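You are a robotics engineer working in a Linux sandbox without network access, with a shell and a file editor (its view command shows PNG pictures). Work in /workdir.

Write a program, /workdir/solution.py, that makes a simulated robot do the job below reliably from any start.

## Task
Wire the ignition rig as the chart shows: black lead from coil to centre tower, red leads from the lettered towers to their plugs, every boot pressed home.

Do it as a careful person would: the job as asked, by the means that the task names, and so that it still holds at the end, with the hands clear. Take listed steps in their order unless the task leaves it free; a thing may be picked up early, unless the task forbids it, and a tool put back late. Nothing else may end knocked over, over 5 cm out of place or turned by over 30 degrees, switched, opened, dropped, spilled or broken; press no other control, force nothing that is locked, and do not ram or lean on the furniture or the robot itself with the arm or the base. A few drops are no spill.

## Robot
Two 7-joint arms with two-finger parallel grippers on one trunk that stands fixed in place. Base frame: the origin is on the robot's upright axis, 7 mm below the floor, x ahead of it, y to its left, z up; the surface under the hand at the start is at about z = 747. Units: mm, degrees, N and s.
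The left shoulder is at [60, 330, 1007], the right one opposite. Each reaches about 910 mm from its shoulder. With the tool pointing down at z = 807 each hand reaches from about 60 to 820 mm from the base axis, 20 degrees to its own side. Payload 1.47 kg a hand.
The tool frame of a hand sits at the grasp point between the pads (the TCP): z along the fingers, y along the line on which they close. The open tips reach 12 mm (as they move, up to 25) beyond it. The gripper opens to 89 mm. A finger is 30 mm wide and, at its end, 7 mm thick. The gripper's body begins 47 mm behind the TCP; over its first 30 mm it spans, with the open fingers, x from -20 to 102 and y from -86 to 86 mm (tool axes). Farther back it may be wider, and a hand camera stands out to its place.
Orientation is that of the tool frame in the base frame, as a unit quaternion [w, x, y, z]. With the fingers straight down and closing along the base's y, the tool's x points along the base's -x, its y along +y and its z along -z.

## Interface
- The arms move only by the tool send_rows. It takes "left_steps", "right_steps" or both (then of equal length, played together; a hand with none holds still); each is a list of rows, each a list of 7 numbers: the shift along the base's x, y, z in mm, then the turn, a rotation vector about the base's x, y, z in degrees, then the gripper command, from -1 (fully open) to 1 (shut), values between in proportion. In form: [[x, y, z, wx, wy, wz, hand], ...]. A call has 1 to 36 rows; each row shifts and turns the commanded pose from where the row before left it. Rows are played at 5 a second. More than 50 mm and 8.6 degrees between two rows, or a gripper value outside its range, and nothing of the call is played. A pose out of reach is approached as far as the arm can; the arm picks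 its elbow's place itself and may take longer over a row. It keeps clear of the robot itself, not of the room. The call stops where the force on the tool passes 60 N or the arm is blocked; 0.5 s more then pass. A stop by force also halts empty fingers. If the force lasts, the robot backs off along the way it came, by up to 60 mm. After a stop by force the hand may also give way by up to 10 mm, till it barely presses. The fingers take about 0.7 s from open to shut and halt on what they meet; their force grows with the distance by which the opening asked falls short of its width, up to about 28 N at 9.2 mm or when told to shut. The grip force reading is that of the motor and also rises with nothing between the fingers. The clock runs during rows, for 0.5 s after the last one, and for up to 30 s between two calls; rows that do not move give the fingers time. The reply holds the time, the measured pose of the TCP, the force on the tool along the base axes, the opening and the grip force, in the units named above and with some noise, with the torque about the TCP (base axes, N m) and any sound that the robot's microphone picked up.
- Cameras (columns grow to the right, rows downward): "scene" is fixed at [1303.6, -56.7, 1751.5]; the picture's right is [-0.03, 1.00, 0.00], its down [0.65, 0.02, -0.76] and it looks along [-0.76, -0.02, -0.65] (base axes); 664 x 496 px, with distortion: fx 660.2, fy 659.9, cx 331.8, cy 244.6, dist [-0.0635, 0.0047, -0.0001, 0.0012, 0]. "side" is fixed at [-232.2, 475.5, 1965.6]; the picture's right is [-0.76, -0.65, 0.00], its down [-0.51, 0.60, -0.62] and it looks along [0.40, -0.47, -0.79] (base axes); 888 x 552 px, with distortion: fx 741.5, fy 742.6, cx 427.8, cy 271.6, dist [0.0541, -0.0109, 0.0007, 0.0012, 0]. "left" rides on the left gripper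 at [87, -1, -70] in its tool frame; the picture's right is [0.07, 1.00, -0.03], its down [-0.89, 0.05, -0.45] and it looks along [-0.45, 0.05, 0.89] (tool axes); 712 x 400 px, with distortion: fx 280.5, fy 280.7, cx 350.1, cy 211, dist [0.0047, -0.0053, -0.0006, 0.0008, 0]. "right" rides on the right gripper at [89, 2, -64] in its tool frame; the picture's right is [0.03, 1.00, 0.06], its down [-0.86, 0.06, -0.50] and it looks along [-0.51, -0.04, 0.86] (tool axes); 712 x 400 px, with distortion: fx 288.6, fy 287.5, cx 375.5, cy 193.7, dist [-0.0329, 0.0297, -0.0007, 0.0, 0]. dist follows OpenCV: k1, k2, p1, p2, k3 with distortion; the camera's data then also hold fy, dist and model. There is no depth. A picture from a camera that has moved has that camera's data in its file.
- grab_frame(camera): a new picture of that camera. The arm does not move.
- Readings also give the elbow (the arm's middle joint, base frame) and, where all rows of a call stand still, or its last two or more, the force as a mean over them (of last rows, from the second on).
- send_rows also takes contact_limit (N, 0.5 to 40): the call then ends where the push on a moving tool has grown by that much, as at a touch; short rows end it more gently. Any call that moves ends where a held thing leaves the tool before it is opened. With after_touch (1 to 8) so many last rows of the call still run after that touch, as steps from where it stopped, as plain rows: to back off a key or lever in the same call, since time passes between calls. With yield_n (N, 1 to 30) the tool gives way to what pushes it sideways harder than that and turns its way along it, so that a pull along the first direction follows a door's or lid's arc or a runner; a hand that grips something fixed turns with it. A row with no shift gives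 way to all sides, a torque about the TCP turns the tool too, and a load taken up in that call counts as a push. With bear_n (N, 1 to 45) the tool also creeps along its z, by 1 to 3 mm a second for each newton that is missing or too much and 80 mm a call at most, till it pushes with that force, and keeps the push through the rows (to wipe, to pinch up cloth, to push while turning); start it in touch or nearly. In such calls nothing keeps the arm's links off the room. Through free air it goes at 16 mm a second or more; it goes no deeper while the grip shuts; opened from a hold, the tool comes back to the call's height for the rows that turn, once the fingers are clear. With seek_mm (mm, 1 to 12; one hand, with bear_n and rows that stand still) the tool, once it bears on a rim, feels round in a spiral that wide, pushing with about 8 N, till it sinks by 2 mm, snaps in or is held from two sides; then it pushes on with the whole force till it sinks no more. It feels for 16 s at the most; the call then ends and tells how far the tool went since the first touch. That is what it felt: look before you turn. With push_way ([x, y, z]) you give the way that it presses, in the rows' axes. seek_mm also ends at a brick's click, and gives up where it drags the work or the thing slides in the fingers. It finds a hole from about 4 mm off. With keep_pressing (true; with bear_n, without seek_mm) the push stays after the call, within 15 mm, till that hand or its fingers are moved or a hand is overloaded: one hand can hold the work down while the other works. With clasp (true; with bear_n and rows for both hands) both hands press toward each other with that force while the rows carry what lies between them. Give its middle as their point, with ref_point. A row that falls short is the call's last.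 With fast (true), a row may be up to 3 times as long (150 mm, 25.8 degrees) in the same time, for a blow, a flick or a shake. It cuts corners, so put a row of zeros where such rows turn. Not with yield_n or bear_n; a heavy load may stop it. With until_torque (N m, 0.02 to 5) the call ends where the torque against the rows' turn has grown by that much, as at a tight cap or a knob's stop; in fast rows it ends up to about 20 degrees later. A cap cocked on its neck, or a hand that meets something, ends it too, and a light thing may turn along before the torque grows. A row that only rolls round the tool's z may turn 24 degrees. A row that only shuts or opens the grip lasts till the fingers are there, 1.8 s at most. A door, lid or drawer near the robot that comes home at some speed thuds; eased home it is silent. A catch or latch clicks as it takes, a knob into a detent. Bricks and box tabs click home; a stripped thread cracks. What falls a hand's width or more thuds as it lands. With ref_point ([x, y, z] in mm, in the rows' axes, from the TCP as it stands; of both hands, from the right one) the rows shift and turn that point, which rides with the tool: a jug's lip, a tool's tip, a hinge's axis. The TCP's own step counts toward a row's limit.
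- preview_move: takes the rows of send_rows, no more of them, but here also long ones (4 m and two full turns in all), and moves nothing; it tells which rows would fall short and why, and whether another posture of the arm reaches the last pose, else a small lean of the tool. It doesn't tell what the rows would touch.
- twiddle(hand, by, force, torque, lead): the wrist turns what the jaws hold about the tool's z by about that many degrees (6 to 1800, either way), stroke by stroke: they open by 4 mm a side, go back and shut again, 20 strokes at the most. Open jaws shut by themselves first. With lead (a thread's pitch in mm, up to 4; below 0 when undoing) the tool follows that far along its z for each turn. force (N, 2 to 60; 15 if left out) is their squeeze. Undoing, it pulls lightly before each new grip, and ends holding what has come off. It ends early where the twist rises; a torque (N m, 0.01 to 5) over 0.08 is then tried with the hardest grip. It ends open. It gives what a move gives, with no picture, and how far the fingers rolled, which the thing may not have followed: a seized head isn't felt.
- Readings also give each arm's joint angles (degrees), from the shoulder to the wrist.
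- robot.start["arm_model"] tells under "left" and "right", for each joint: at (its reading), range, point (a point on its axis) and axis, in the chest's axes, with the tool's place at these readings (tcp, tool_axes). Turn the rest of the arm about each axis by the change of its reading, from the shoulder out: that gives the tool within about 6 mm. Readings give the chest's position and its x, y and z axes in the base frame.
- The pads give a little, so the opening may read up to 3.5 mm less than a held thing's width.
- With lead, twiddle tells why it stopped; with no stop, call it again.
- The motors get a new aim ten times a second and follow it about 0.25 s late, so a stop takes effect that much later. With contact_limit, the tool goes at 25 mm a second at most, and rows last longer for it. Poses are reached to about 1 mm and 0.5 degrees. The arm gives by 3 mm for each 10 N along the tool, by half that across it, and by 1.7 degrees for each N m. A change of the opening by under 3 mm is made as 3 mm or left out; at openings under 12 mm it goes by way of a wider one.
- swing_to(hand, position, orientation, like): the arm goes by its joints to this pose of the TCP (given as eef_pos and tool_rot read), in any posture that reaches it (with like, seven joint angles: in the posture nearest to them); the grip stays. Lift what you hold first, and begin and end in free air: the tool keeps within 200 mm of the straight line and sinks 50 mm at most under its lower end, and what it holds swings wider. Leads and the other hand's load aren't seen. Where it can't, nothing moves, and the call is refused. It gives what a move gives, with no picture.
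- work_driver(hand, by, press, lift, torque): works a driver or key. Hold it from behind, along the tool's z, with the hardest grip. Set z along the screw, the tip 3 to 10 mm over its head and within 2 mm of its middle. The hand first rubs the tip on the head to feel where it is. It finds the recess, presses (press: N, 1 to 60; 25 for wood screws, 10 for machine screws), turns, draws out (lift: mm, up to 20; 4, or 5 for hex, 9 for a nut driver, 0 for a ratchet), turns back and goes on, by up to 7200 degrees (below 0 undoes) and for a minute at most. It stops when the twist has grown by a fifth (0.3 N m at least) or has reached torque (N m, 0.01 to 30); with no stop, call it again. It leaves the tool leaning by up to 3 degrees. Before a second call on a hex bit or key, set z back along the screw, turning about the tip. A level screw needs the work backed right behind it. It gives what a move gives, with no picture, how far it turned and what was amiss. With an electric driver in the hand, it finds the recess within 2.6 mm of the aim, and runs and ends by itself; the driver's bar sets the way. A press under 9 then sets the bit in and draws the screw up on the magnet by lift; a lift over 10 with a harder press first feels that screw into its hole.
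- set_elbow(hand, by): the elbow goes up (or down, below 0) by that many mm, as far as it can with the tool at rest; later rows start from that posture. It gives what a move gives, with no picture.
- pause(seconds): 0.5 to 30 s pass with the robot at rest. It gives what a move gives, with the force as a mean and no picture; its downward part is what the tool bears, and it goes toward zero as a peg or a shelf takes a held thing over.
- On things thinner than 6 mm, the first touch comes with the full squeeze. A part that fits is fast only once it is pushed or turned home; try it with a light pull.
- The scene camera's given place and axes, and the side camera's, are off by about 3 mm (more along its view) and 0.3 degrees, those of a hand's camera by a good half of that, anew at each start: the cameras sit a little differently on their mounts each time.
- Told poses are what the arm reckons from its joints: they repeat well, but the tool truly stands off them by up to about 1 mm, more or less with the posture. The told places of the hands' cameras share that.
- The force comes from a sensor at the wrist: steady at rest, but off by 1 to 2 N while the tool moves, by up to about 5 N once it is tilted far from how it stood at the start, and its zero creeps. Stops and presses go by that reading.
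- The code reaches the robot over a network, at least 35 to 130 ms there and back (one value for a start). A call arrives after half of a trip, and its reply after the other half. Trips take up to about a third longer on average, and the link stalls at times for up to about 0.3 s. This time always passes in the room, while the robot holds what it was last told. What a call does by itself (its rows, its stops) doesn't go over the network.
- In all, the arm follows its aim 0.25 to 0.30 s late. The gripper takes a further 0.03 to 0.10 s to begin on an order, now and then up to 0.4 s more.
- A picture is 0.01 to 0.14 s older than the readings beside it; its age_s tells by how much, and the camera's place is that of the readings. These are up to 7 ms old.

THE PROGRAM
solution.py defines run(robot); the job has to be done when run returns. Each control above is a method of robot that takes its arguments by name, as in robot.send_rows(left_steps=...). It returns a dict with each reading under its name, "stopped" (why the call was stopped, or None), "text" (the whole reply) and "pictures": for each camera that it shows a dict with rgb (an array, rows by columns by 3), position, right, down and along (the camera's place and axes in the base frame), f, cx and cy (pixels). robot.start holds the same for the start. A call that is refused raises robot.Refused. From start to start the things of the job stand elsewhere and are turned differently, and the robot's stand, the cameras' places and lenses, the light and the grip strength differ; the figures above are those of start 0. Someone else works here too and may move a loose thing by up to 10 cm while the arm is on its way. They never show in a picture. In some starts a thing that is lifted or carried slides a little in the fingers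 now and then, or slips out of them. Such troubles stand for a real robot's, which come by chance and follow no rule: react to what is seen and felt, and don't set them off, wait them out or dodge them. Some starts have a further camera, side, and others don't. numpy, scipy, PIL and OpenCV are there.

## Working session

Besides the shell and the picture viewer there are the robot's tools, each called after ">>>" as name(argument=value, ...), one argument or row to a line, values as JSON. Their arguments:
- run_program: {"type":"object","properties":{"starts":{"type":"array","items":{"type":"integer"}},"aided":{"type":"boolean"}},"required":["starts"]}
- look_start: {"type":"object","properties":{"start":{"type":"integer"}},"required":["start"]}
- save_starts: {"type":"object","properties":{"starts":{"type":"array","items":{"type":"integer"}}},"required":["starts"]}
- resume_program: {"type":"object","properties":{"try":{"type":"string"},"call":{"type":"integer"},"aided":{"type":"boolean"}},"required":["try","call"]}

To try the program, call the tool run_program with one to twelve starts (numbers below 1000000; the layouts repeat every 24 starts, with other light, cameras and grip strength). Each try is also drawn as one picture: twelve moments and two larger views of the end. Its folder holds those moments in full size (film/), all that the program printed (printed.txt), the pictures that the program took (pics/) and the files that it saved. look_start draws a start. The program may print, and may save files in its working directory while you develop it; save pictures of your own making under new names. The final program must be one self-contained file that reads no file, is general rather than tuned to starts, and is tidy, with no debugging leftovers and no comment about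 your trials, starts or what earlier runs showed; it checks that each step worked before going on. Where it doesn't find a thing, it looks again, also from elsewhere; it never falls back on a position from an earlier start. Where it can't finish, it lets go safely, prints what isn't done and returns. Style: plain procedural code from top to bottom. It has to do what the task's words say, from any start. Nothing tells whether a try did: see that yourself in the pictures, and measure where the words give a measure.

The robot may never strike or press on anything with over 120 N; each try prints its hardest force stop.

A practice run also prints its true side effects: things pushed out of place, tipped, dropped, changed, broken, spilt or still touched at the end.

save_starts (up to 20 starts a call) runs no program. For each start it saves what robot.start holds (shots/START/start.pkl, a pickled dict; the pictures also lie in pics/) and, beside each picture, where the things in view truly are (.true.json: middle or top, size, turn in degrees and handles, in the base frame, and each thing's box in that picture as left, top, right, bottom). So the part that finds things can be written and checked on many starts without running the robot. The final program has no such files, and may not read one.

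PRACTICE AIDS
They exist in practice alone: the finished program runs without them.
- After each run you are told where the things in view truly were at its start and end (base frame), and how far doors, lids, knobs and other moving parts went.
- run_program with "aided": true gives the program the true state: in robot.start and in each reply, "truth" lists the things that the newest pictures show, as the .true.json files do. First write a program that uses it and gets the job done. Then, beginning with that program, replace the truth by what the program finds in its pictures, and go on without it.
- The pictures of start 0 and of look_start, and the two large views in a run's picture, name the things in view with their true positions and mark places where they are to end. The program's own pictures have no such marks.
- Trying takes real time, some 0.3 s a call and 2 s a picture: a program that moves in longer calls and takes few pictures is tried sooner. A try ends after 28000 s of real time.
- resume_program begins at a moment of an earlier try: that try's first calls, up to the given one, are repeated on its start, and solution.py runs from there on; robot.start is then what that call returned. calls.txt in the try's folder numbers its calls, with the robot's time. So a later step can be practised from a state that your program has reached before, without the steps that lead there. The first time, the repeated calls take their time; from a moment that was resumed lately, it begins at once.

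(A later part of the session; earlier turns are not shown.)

```bash
cd /workdir; ls; ls dev dev/parts runs v | head -150; for f in dev/parts/*.py; do echo "=== $f"; cat $f; done
```

```text
dev
pics
runs
shots
solution.py
start0
v
dev:
base.py
cam.py
mont.py
off.py
parts
t1.py
t2.py
t3.py

dev/parts:
10_head.py
20_geom.py
40_rig.py

runs:
003_start2
004_start2
005_start2
006_start2
007_start0
007_start1
007_start13
007_start15
007_start16
007_start18
007_start21
007_start4
007_start6

v:
a.png
b.png
c.png
=== dev/parts/10_head.py
"""Wire the ignition rig: black lead first, then the red leads' plug ends, then their tower ends.

Lengths are in mm, angles in degrees, forces in N. The rig's frame has its origin on the table under the
centre tower, u pointing away from the robot, v to the left and z up.
"""
import itertools

import cv2
import numpy as np
from scipy.optimize import least_squares, linear_sum_assignment
from scipy.spatial import cKDTree
from scipy.spatial.transform import Rotation

HANDS = ("left", "right")
SIDE = {"left": 1, "right": -1}
OTHER = {"left": "right", "right": "left"}
AHEAD, LEFTWARD, UP = np.eye(3)

# The rig's own dimensions: each terminal's tip, and the marks by which the rig is located.
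PLUG_V = [-121.5 - 55.0 * k for k in range(4)]
TERMINALS = {"coil": (0, 125, 125), "centre": (0, 0, 132),
             "A": (-25, 25, 121), "B": (25, 25, 121), "C": (25, -25, 121), "D": (-25, -25, 121),
             **{str(k + 1): (-25, v, 51) for k, v in enumerate(PLUG_V)}}
CAP_LABELS = {"A": (-10.7, 31.8), "B": (10.7, 31.8), "C": (10.7, -31.8), "D": (-10.7, -31.8)}
MARKS = ([((u, v, 100), (10, 9)) for u, v in CAP_LABELS.values()]
         + [((32, v, 90), (17, 13)) for v in PLUG_V]
         + [((-15, v, 51), (14, 13)) for v in PLUG_V])

state = {}


=== dev/parts/20_geom.py
# ---------------------------------------------------------------- geometry

def norm(v):
    return np.linalg.norm(v, axis=-1)


def unit(v):
    v = np.asarray(v, float)
    return v / np.maximum(norm(v)[..., None], 1e-9)


def across(v, axis):
    """The direction of v with its part along the axis taken out."""
    return unit(v - axis * np.sum(v * axis, -1, keepdims=True))


def turn(vector):
    return Rotation.from_rotvec(vector, degrees=True).as_matrix()


def turn_vector(matrix):
    return Rotation.from_matrix(matrix).as_rotvec(degrees=True)


def angle(a, b):
    return np.degrees(np.arccos(np.clip(np.sum(unit(a) * unit(b), -1), -1, 1)))


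def grid(*ranges):
    return np.stack(np.meshgrid(*ranges, indexing="ij"), -1)


def from_rig(points, rig=None):
    rig = state["rig"] if rig is None else rig
    return np.asarray(points, float) @ turn(rig[3] * UP).T + rig[:3]


def to_rig(points):
    return (points - state["rig"][:3]) @ turn(state["rig"][3] * UP)


def rig_direction(azimuth):
    return turn((state["rig"][3] + azimuth) * UP)[:, 0]


# ---------------------------------------------------------------- cameras

def lens(view, rays):
    """Pixels of rays given in the camera's axes; far outside the picture for rays it can't see."""
    depth = np.maximum(rays[..., 2], 1e-6)
    x, y = rays[..., 0] / depth, rays[..., 1] / depth
    k1, k2, p1, p2, k3 = view["dist"]
    r = np.minimum(x * x + y * y, 4.5)
    gain = 1 + r * (k1 + r * (k2 + r * k3))
    pixels = np.stack([view["f"] * (x * gain + 2 * p1 * x * y + p2 * (r + 2 * x * x)) + view["cx"],
                       view["fy"] * (y * gain + p1 * (r + 2 * y * y) + 2 * p2 * x * y) + view["cy"]], -1)
    unseen = (r >= 4.5) | (1 + r * (3 * k1 + r * (5 * k2 + r * 7 * k3)) < 0.2)
    return np.where(unseen[..., None], -1e4, pixels)


def project(view, points):
    return lens(view, (points - view["position"]) @ view["axes"].T)


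def resample(image, pixels, outside=0):
    return cv2.remap(image, pixels.astype(np.float32), None, cv2.INTER_LINEAR, borderValue=outside)


def remounted(view, error):
    """The view with its camera moved and turned on the bracket."""
    position, axes = view["told"]
    return {**view, "position": position + error[:3] @ axes, "axes": turn(error[3:]).T @ axes}


=== dev/parts/40_rig.py
# ---------------------------------------------------------------- finding the rig

def mark_template(index, pitch):
    """A mark's brightness seen from above: a letter's label, a plug's label with its dot, or a plug."""
    (u0, v0, _), (half_u, half_v) = MARKS[index]
    fine = 4
    cells = [round(half / pitch) for half in (half_u, half_v)]
    u, v = np.moveaxis(grid(*[(np.arange((2 * n + 1) * fine) + 0.5) / fine - n - 0.5 for n in cells]) * pitch, -1, 0)
    if index < 4:
        shade = 1.0 * ((abs(u) < 7.3) & (abs(v) < 6.2)) - 0.35 * ((abs(u) < 4.5) & (abs(v) < 4))
    elif index < 8:
        u = u + u0
        shade = (0.3 * ((abs(u - 25) < 9.5) & (abs(v) < 9)) - 0.3 * ((abs(u - 25) < 6.5) & (abs(v) < 4.5))
                 - 0.6 * (np.hypot(u - 42, v) < 5.5))
    else:
        u = u + u0
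        shade = np.maximum(1.0 * ((u > -19) & (abs(v) < np.where(u > -10, 7.7, 4.5))), 0.4 * ((u > -25) & (abs(v) < 3)))
    shade = cv2.GaussianBlur(shade.astype(np.float32), (0, 0), 0.7 * fine / pitch)
    return cv2.resize(shade, None, fx=1 / fine, fy=1 / fine, interpolation=cv2.INTER_AREA)


def paleness(view):
    return view["rgb"][..., 1:].mean(-1, dtype=np.float32)


def search_rig(views):
    """The rig's rough place (x, y, table height, yaw) and how well its marks match there."""
    pitch, table = 1.5, state["table guess"]
    plane = grid(np.arange(-300, 300, pitch), np.arange(-560, 330, pitch), [0.0])[:, :, 0]
    templates = [mark_template(i, pitch) for i in (0, 4, 8)]
    images = [paleness(view) for view in views]
    best = (-1, None)
    for yaw in range(-36, 37, 3):
        frame = np.array([600, 30, table, yaw], float)
        total = 0
        for kind, template in enumerate(templates):
            marks = [place for place, _ in MARKS[4 * kind:4 * kind + 4]]
            points = from_rig(plane + marks[0][2] * UP, frame)
            rows, columns = np.array(template.shape) // 2
            matches = [cv2.matchTemplate(resample(image, project(view, points)), template, cv2.TM_CCOEFF_NORMED)
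                       for view, image in zip(views, images)]
            match = np.mean([cv2.dilate(np.maximum(m, 0) ** 2, np.ones((7, 7))) for m in matches], 0)
            match = np.pad(cv2.GaussianBlur(match, (0, 0), 2), ((rows, rows), (columns, columns)))
            for u, v, _ in marks:
                total = total + np.roll(match, (-round(u / pitch), -round(v / pitch)), (0, 1)) / len(MARKS)
        if total.max() > best[0]:
            best = (total.max(), np.r_[from_rig(plane.reshape(-1, 3)[total.argmax()], frame), yaw])
    return best[1], best[0]


def sight_marks(view, rig, reach):
    """Indices and pixels of the marks that a view shows within reach of where they are expected."""
    pitch, image, indices, pixels = 0.5, paleness(view), [], []
    for index, (place, halves) in enumerate(MARKS):
        centre, axes = from_rig(place, rig), turn(rig[3] * UP).T[:2]
        sight = unit(view["position"] - centre)
        if index >= 8:
            axes[1] = unit(np.cross(sight, axes[0]))
        points = centre + grid(*[np.arange(-half - reach, half + reach + 0.1, pitch) for half in halves]) @ axes
        window = project(view, points)
        inner = round(reach / pitch)
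        hidden = resample(view["hidden"], window, 1)[inner:-inner, inner:-inner]
        if hidden.any() or sight @ np.cross(*axes) < (0.85 if index >= 8 else 0.55):
            continue
        match = cv2.matchTemplate(resample(image, window), mark_template(index, pitch), cv2.TM_CCOEFF_NORMED)
        match = cv2.resize(match, None, fx=5, fy=5, interpolation=cv2.INTER_LANCZOS4)
        shift = (np.array(np.unravel_index(match.argmax(), match.shape)) - 2) / 5 * pitch - reach
        if match.max() > 0.6 and abs(shift).max() < reach - 0.5:
            indices.append(index)
            pixels.append(project(view, centre + shift @ axes))
    return indices, np.reshape(pixels, (-1, 2))


def fit_rig(views, rig):
    """Refine the rig's place together with both cameras' seats; gives the number of marks that agree."""
    places = np.array([place for place, _ in MARKS], float)
    spread = np.tile([1.7, 1.7, 2.5, 0.2, 0.2, 0.2], 2)
    values = np.r_[rig, state["mount"]["left"], state["mount"]["right"]]

    def seated(values):
        mounts = dict(zip(HANDS, values[4:].reshape(2, 6)))
        return [remounted(view, mounts[view["hand"]]) for view in views]

    def misses(values):
        return np.concatenate([project(view, from_rig(places[indices], values[:4])) - pixels
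                               for view, (indices, pixels) in zip(seated(values), sightings)])

    for reach in (10, 5, 3):
        sightings = [sight_marks(view, values[:4], reach) for view in seated(values)]
        values = least_squares(lambda x: np.r_[misses(x).ravel(), x[4:] / spread], values, loss="soft_l1").x
    state["debug"] = (sightings, misses(values), seated(values))  #DEBUG
    return values[:4], dict(zip(HANDS, values[4:].reshape(2, 6))), int(np.sum(norm(misses(values)) < 2))
```

```bash
cd /workdir; for f in dev/base.py dev/off.py dev/t2.py dev/t3.py dev/mont.py dev/cam.py solution.py; do echo "=== $f"; cat $f; done
```

```text
=== dev/base.py
import time, pickle
import numpy as np, cv2
from scipy.spatial.transform import Rotation as Rot
np.set_printoptions(precision=1,suppress=True,linewidth=200)
S={}
def unit(v):
    v=np.asarray(v,float); return v/np.linalg.norm(v)
def frame(z,x):
    z=unit(z); x=np.asarray(x,float); x=unit(x-z*(x@z)); return np.c_[x,np.cross(z,x),z]
def pose(h,r=None):
    r=r or S['last']; q=r[h+'_tool_rot']
    return np.array(r[h+'_eef_pos'],float),Rot.from_quat([q[1],q[2],q[3],q[0]]).as_matrix()
def init(robot):
    S['robot']=robot; S['last']=robot.start; S['grip']={'left':-1,'right':-1}
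def rows_to(p0,R0,p,R,g,step=45,ang=8,n=None):
    rv=Rot.from_matrix(R@R0.T).as_rotvec(degrees=True); d=np.asarray(p)-p0
    n=n or int(max(1,np.ceil(np.linalg.norm(d)/step),np.ceil(np.linalg.norm(rv)/ang)))
    return [[*map(float,d/n),*map(float,rv/n),float(g)]]*n
def send(h,rows,**k):
    for i in range(0,len(rows),36):
        r=S['robot'].send_rows(**{h+'_steps':rows[i:i+36]},**k); S['last']=r
        if r['stopped']: print('STOP',h,r['stopped']); break
    return r
def move(h,p,R=None,g=None,step=45,ang=8,**k):
    p0,R0=pose(h)
    if R is None: R=R0
    if g is not None: S['grip'][h]=g
    r=send(h,rows_to(p0,R0,p,R,S['grip'][h],step,ang),**k)
    p1,R1=pose(h)
    print('move',h,np.asarray(p,float),'err',p1-p,np.round(np.degrees(Rot.from_matrix(R1@R.T).magnitude()),2),'F',r[h+'_force'],'w',r[h+'_grip_width'],'q',r[h+'_joint angles'],'t',r['clock'],list(r.get('pictures',{})))
    return r
def grip(h,g,n=1):
    S['grip'][h]=g
    r=send(h,[[0,0,0,0,0,0,g]]*n); print('grip',h,g,r[h+'_grip_width'],r[h+'_grasp_force'],r[h+'_force']); return r
def shot(c):
    r=S['robot'].grab_frame(camera=c); return r['pictures'][c]
def camin(h):
    st=S['robot'].start
    if h not in st.get('pictures',{}):
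        c=shot(h); p,R=pose(h)
    else: c=st['pictures'][h]; p,R=pose(h,st)
    return R.T@(c['position']-p),R.T@np.c_[c['right'],c['down'],c['along']]
def lookpose(h,target,dirn,dist,down):
    t,Rc=camin(h); a=unit(dirn); d=np.asarray(down,float); d=unit(d-a*(d@a))
    R=np.c_[np.cross(d,a),d,a]@Rc.T
    return np.asarray(target)-a*dist-R@t,R
def skew(a): return np.array([[0,-a[2],a[1]],[a[2],0,-a[0]],[-a[1],a[0],0]])
def fk(h,q):
    st=S['robot'].start if 'arm_model' in S['robot'].start else S['st']
    m=st['arm_model'][h]; R=np.eye(3); t=np.array(st['chest position'],float); P=[];A=[]
    for i in range(7):
        a=unit(m['axis'][i]); p=np.array(m['point'][i]); P.append(R@p+t); A.append(R@a)
        th=np.radians(q[i]-m['at'][i]); k=skew(a); Ri=np.eye(3)+np.sin(th)*k+(1-np.cos(th))*k@k
        t=t+R@(p-Ri@p); R=R@Ri
    return R@np.array(m['tcp'])+t,R@np.array(m['tool_axes']).T,np.array(P),np.array(A)
def ik(h,p,R,q):
    q=np.array(q,float); lo=np.array([-175,-116,-175,-3,-175,-95,-175])+6; hi=np.array([175,118,175,181,175,178,175])-6
    for it in range(150):
        p1,R1,P,A=fk(h,q); e=np.r_[(p-p1)/300,Rot.from_matrix(R@R1.T).as_rotvec()]
        J=np.r_[np.cross(A,p1-P).T/300,A.T]; Ji=J.T@np.linalg.inv(J@J.T+1e-3*np.eye(6))
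        g=np.zeros(7); g[2]=-np.radians(q[2])*0.3*(it<120)
        d=Ji@e+(np.eye(7)-Ji@J)@g; d*=min(1,0.25/max(np.abs(d).max(),1e-9))
        q=np.clip(q+np.degrees(d),lo,hi)
    return q,np.linalg.norm(e)
def quat(R):
    q=Rot.from_matrix(R).as_quat(); return [float(q[3]),*map(float,q[:3])]
def swing(h,p,R,seed=None):
    p=np.asarray(p,float)
    q,e=ik(h,p,R,S['last'][h+'_joint angles'] if seed is None else seed)
    r=S['robot'].swing_to(hand=h,position=list(map(float,p)),orientation=quat(R),like=list(map(float,q))); S['last']=r
    print('swing',h,p,'want',q,round(e,3),'got',r[h+'_joint angles'],pose(h)[0]-p,r['stopped'],r['clock']); return r
def hold(mouth,a,n,al=45,back=21,beyond=7):
    a=unit(a); n=np.asarray(n,float); n=unit(n-a*(n@a)); c,s=np.cos(np.radians(al)),np.sin(np.radians(al))
    R=frame(a*c+n*s,a*s-n*c)
    return np.asarray(mouth)-a*back+n*beyond-R@np.array([-15,0,25.]),R
def az(d): return np.array([np.cos(np.radians(d)),np.sin(np.radians(d)),0])
def extra(r):
    print('   >>',{k:v for k,v in r.items() if not k.startswith(('left_','right_','chest','truth','pictures','text')) and 'joints allow' not in k})
def boots(r): print('   boots',[(t['centre'],t['yaw'],t['tilt']) for t in r.get('truth',[]) if 'boot' in t['name'] and t['centre'][2]>750])
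Z=np.array([0,0,1.])
def push(h,a,n,d,lim=38):
    for i in range(n):
        r=send(h,[[*map(float,a*d),0,0,0,1]]+[[0,0,0,0,0,0,1]]*2); print(i,pose(h)[0],r[h+'_force'],r[h+'_moment'],r[h+'_grip_width'],end=' '); extra(r)
        if abs(np.array(r[h+'_force'])@a)>lim: break
def look(*cams):
    for c in cams: r=S['robot'].grab_frame(camera=c)
    boots(r)
=== dev/off.py
import glob,pickle,sys,time,os
sys.path.insert(0,'/workdir/dev')
for f in sorted(glob.glob('/workdir/dev/parts/*.py')): exec(compile(open(f).read(),f,'exec'))
from mont import mont
np.set_printoptions(precision=1,suppress=True,linewidth=200)
def oldview(h,c,r):
    v={k:c[k] for k in('rgb','f','fy','cx','cy','dist')}
    v.update(hand=h,told=(c['position'],np.array([c['right'],c['down'],c['along']])),hidden=np.zeros(c['rgb'].shape[:2],np.uint8))
    return remounted(v,np.zeros(6))
=== dev/t2.py
from off import *
for f in sorted(glob.glob('../runs/007_*/survey.pkl')):
    st,out=pickle.load(open(f,'rb'))
    views=[oldview(h,c,r) for h,c,r,t in out]
    state.update({'table guess':741,'mount':{h:np.zeros(6) for h in HANDS}})
    t=time.time(); rig,sc=search_rig([views[i] for i in(1,4,5)]); t1=time.time()
    r2,m,n=fit_rig(views,rig)
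    s,mis,_=state['debug']
    print(f[-22:-11],rig,round(float(sc),2),r2,n,len(mis),np.median(norm(mis)).round(2),m['left'],m['right'],round(t1-t,1),round(time.time()-t1,1))
=== dev/t3.py
from off import *
def rays(v,px):
    K=np.array([[v['f'],0,v['cx']],[0,v['fy'],v['cy']],[0,0,1]])
    n=cv2.undistortPointsIter(np.array(px,float).reshape(-1,1,2),K,v['dist'],None,None,(3,30,1e-6)).reshape(-1,2)
    return unit(np.c_[n,np.ones(len(n))])
def tri(obs):
    A=0;b=0
    for v,px in obs:
        d=rays(v,px)[0]@v['axes'];M=np.eye(3)-np.outer(d,d);A=A+M;b=b+M@v['position']
    p=np.linalg.solve(A,b); return p,np.array([project(v,p)-px for v,px in obs])
if __name__=='__main__':
  for f in sorted(glob.glob('../runs/007_*/survey.pkl')):
    st,out=pickle.load(open(f,'rb'))
    views=[oldview(h,c,r) for h,c,r,t in out]
    state.update({'table guess':741,'mount':{h:np.zeros(6) for h in HANDS}})
    rig,sc=search_rig([views[i] for i in(1,4,5)])
    r2,m,n=fit_rig(views,rig); s,mis,_=state['debug']
    b=[t for t in st['truth'] if 'boot' in t['name']]; tz=np.median([t['centre'][2] for t in b])-b[0]['size'][2]*.19
    r2[2]=tz; state['rig']=r2
    print(f[-22:-11],b[0]['size'],round(tz,1))
    o=[];E=[]
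    for i in range(12):
        obs=[(v,px[idx.index(i)]) for v,(idx,px) in zip(views,s) if i in idx]
        if len(obs)>2: p,e=tri(obs); o.append(str(to_rig(p)-MARKS[i][0])); E+=list(norm(e))
        else: o.append('-')
    print('  ',*o[:4],'\n  ',*o[4:8],'\n  ',*o[8:],np.median(E).round(2))
=== dev/mont.py
import cv2, numpy as np, sys
def mont(ims, cols, out, scale=1.0, labels=None):
    ims=[cv2.imread(i) if isinstance(i,str) else i for i in ims]
    ims=[cv2.resize(i,None,fx=scale,fy=scale,interpolation=cv2.INTER_AREA if scale<1 else cv2.INTER_CUBIC) for i in ims]
    ims=[cv2.cvtColor(i,cv2.COLOR_GRAY2BGR) if i.ndim==2 else i for i in ims]
    h=max(i.shape[0] for i in ims); w=max(i.shape[1] for i in ims)
    rows=(len(ims)+cols-1)//cols
    M=np.zeros((rows*h,cols*w,3),np.uint8)
    for k,i in enumerate(ims):
        r,c=divmod(k,cols); M[r*h:r*h+i.shape[0],c*w:c*w+i.shape[1]]=i
        if labels: cv2.putText(M,str(labels[k]),(c*w+4,r*h+16),0,0.5,(0,255,255),1)
    cv2.imwrite(out,M)
if __name__=='__main__':
    out,cols,scale=sys.argv[1],int(sys.argv[2]),float(sys.argv[3])
    mont(sys.argv[4:],cols,out,scale,[a[-28:] for a in sys.argv[4:]])
=== dev/cam.py
import numpy as np, cv2, json, pickle
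def load(path):
    c=json.load(open(path[:-4]+'.json'))
    for k in ('position','right','down','along','dist'): c[k]=np.array(c[k],float)
    c['rgb']=cv2.imread(path)[...,::-1].copy()
    return c
def K(c): return np.array([[c['f'],0,c['cx']],[0,c['fy'],c['cy']],[0,0,1]])
def R(c): return np.array([c['right'],c['down'],c['along']])
def proj(c,P):
    P=np.asarray(P,float); q=(P-c['position'])@R(c).T
    x,y=q[...,0]/q[...,2],q[...,1]/q[...,2]; k1,k2,p1,p2,k3=c['dist']; r=x*x+y*y
    g=1+k1*r+k2*r*r+k3*r**3
    return np.stack([c['f']*(x*g+2*p1*x*y+p2*(r+2*x*x))+c['cx'],c['fy']*(y*g+p1*(r+2*y*y)+2*p2*x*y)+c['cy']],-1)
def ray(c,uv):
    n=cv2.undistortPoints(np.array(uv,float).reshape(-1,1,2),K(c),c['dist']).reshape(-1,2)
    d=np.c_[n,np.ones(len(n))]@R(c); d/=np.linalg.norm(d,axis=1)[:,None]
    return d[0] if np.ndim(uv)==1 else d
def onz(c,uv,z):
    d=ray(c,uv); return c['position']+d*((z-c['position'][2])/d[...,2])[...,None]
def tri(obs):
    A=np.zeros((3,3));b=np.zeros(3)
    for c,uv in obs:
        d=ray(c,uv);M=np.eye(3)-np.outer(d,d);A+=M;b+=M@c['position']
    p=np.linalg.solve(A,b)
    return p,[np.round(proj(c,p)-uv,1) for c,uv in obs]
=== solution.py
import time, pickle
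import numpy as np, cv2
from scipy.spatial.transform import Rotation as Rot
np.set_printoptions(precision=1,suppress=True,linewidth=200)
S={}
def unit(v):
    v=np.asarray(v,float); return v/np.linalg.norm(v)
def frame(z,x):
    z=unit(z); x=np.asarray(x,float); x=unit(x-z*(x@z)); return np.c_[x,np.cross(z,x),z]
def pose(h,r=None):
    r=r or S['last']; q=r[h+'_tool_rot']
    return np.array(r[h+'_eef_pos'],float),Rot.from_quat([q[1],q[2],q[3],q[0]]).as_matrix()
def init(robot):
    S['robot']=robot; S['last']=robot.start; S['grip']={'left':-1,'right':-1}
def rows_to(p0,R0,p,R,g,step=45,ang=8,n=None):
    rv=Rot.from_matrix(R@R0.T).as_rotvec(degrees=True); d=np.asarray(p)-p0
    n=n or int(max(1,np.ceil(np.linalg.norm(d)/step),np.ceil(np.linalg.norm(rv)/ang)))
    return [[*map(float,d/n),*map(float,rv/n),float(g)]]*n
def send(h,rows,**k):
    for i in range(0,len(rows),36):
        r=S['robot'].send_rows(**{h+'_steps':rows[i:i+36]},**k); S['last']=r
        if r['stopped']: print('STOP',h,r['stopped']); break
    return r
def move(h,p,R=None,g=None,step=45,ang=8,**k):
    p0,R0=pose(h)
    if R is None: R=R0
    if g is not None: S['grip'][h]=g
    r=send(h,rows_to(p0,R0,p,R,S['grip'][h],step,ang),**k)
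    p1,R1=pose(h)
    print('move',h,np.asarray(p,float),'err',p1-p,np.round(np.degrees(Rot.from_matrix(R1@R.T).magnitude()),2),'F',r[h+'_force'],'w',r[h+'_grip_width'],'q',r[h+'_joint angles'],'t',r['clock'],list(r.get('pictures',{})))
    return r
def grip(h,g,n=1):
    S['grip'][h]=g
    r=send(h,[[0,0,0,0,0,0,g]]*n); print('grip',h,g,r[h+'_grip_width'],r[h+'_grasp_force'],r[h+'_force']); return r
def shot(c):
    r=S['robot'].grab_frame(camera=c); return r['pictures'][c]
def camin(h):
    st=S['robot'].start
    if h not in st.get('pictures',{}):
        c=shot(h); p,R=pose(h)
    else: c=st['pictures'][h]; p,R=pose(h,st)
    return R.T@(c['position']-p),R.T@np.c_[c['right'],c['down'],c['along']]
def lookpose(h,target,dirn,dist,down):
    t,Rc=camin(h); a=unit(dirn); d=np.asarray(down,float); d=unit(d-a*(d@a))
    R=np.c_[np.cross(d,a),d,a]@Rc.T
    return np.asarray(target)-a*dist-R@t,R
def skew(a): return np.array([[0,-a[2],a[1]],[a[2],0,-a[0]],[-a[1],a[0],0]])
def fk(h,q):
    st=S['robot'].start if 'arm_model' in S['robot'].start else S['st']
    m=st['arm_model'][h]; R=np.eye(3); t=np.array(st['chest position'],float); P=[];A=[]
    for i in range(7):
        a=unit(m['axis'][i]); p=np.array(m['point'][i]); P.append(R@p+t); A.append(R@a)
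        th=np.radians(q[i]-m['at'][i]); k=skew(a); Ri=np.eye(3)+np.sin(th)*k+(1-np.cos(th))*k@k
        t=t+R@(p-Ri@p); R=R@Ri
    return R@np.array(m['tcp'])+t,R@np.array(m['tool_axes']).T,np.array(P),np.array(A)
def ik(h,p,R,q):
    q=np.array(q,float); lo=np.array([-175,-116,-175,-3,-175,-95,-175])+6; hi=np.array([175,118,175,181,175,178,175])-6
    for it in range(150):
        p1,R1,P,A=fk(h,q); e=np.r_[(p-p1)/300,Rot.from_matrix(R@R1.T).as_rotvec()]
        J=np.r_[np.cross(A,p1-P).T/300,A.T]; Ji=J.T@np.linalg.inv(J@J.T+1e-3*np.eye(6))
        g=np.zeros(7); g[2]=-np.radians(q[2])*0.3*(it<120)
        d=Ji@e+(np.eye(7)-Ji@J)@g; d*=min(1,0.25/max(np.abs(d).max(),1e-9))
        q=np.clip(q+np.degrees(d),lo,hi)
    return q,np.linalg.norm(e)
def quat(R):
    q=Rot.from_matrix(R).as_quat(); return [float(q[3]),*map(float,q[:3])]
def swing(h,p,R,seed=None):
    p=np.asarray(p,float)
    q,e=ik(h,p,R,S['last'][h+'_joint angles'] if seed is None else seed)
    r=S['robot'].swing_to(hand=h,position=list(map(float,p)),orientation=quat(R),like=list(map(float,q))); S['last']=r
    print('swing',h,p,'want',q,round(e,3),'got',r[h+'_joint angles'],pose(h)[0]-p,r['stopped'],r['clock']); return r
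def hold(mouth,a,n,al=45,back=21,beyond=7):
    a=unit(a); n=np.asarray(n,float); n=unit(n-a*(n@a)); c,s=np.cos(np.radians(al)),np.sin(np.radians(al))
    R=frame(a*c+n*s,a*s-n*c)
    return np.asarray(mouth)-a*back+n*beyond-R@np.array([-15,0,25.]),R
def az(d): return np.array([np.cos(np.radians(d)),np.sin(np.radians(d)),0])
def extra(r):
    print('   >>',{k:v for k,v in r.items() if not k.startswith(('left_','right_','chest','truth','pictures','text')) and 'joints allow' not in k})
def boots(r): print('   boots',[(t['centre'],t['yaw'],t['tilt']) for t in r.get('truth',[]) if 'boot' in t['name'] and t['centre'][2]>750])
Z=np.array([0,0,1.])
def push(h,a,n,d,lim=38):
    for i in range(n):
        r=send(h,[[*map(float,a*d),0,0,0,1]]+[[0,0,0,0,0,0,1]]*2); print(i,pose(h)[0],r[h+'_force'],r[h+'_moment'],r[h+'_grip_width'],end=' '); extra(r)
        if abs(np.array(r[h+'_force'])@a)>lim: break
def look(*cams):
    for c in cams: r=S['robot'].grab_frame(camera=c)
    boots(r)
def run(robot):
    init(robot)
    out=[]
    for h,s in (('left',1),('right',-1)):
        swing(h,[330,s*470,1060],frame([0.2,0,-1],[1,0,0]),[0,0,0,110,0,80,0])
    for h,s in (('left',1),('right',-1)):
        for c,t in (((620,300,1130),(500,230)),((640,60,1130),(560,60)),((370,60,1130),(370,60)),((400,320,1130),(310,250))):
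            c=np.array([c[0],s*c[1]-20,c[2]]); t=np.array([t[0],s*t[1]-20,740])
            p,R=lookpose(h,t,t-c,np.linalg.norm(t-c),[-1,0,0])
            swing(h,p,R); r=robot.grab_frame(camera=h)
            out.append((h,r['pictures'][h],{k:v for k,v in S['last'].items() if k not in('truth','pictures')},r['truth']))
        swing(h,[330,s*470,1060],frame([0.2,0,-1],[1,0,0]))
    pickle.dump((robot.start,out),open('survey.pkl','wb'))
    print(' '*3000)
```

```bash
cd /workdir; ls runs/007_start13 runs/007_start13/pics; python3 dev/mont.py v/a.png 2 1.0 runs/007_start13/pics/*.png | head; ls shots/1/pics; python3 dev/mont.py v/b.png 4 0.72 shots/{0,1,2,3,4,5,6,7,8,9,10,11}/pics/000_scene.png;  python3 dev/mont.py v/c.png 4 0.72 shots/{13,14,15,16,17,18,19,20,21,22}/pics/000_scene.png
```

```text
runs/007_start13:
calls.txt
film
film.png
pics
printed.txt
solution.py
survey.pkl

runs/007_start13/pics:
000_left.json
000_left.png
000_right.json
000_right.png
000_scene.json
000_scene.png
000_side.json
000_side.png
005_left.json
005_left.png
007_left.json
007_left.png
010_left.json
010_left.png
012_left.json
012_left.png
016_right.json
016_right.png
018_right.json
018_right.png
021_right.json
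021_right.png
023_right.json
023_right.png
000_left.json
000_left.png
000_left.true.json
000_right.json
000_right.png
000_right.true.json
000_scene.json
000_scene.png
000_scene.true.json
000_side.json
000_side.png
000_side.true.json
```

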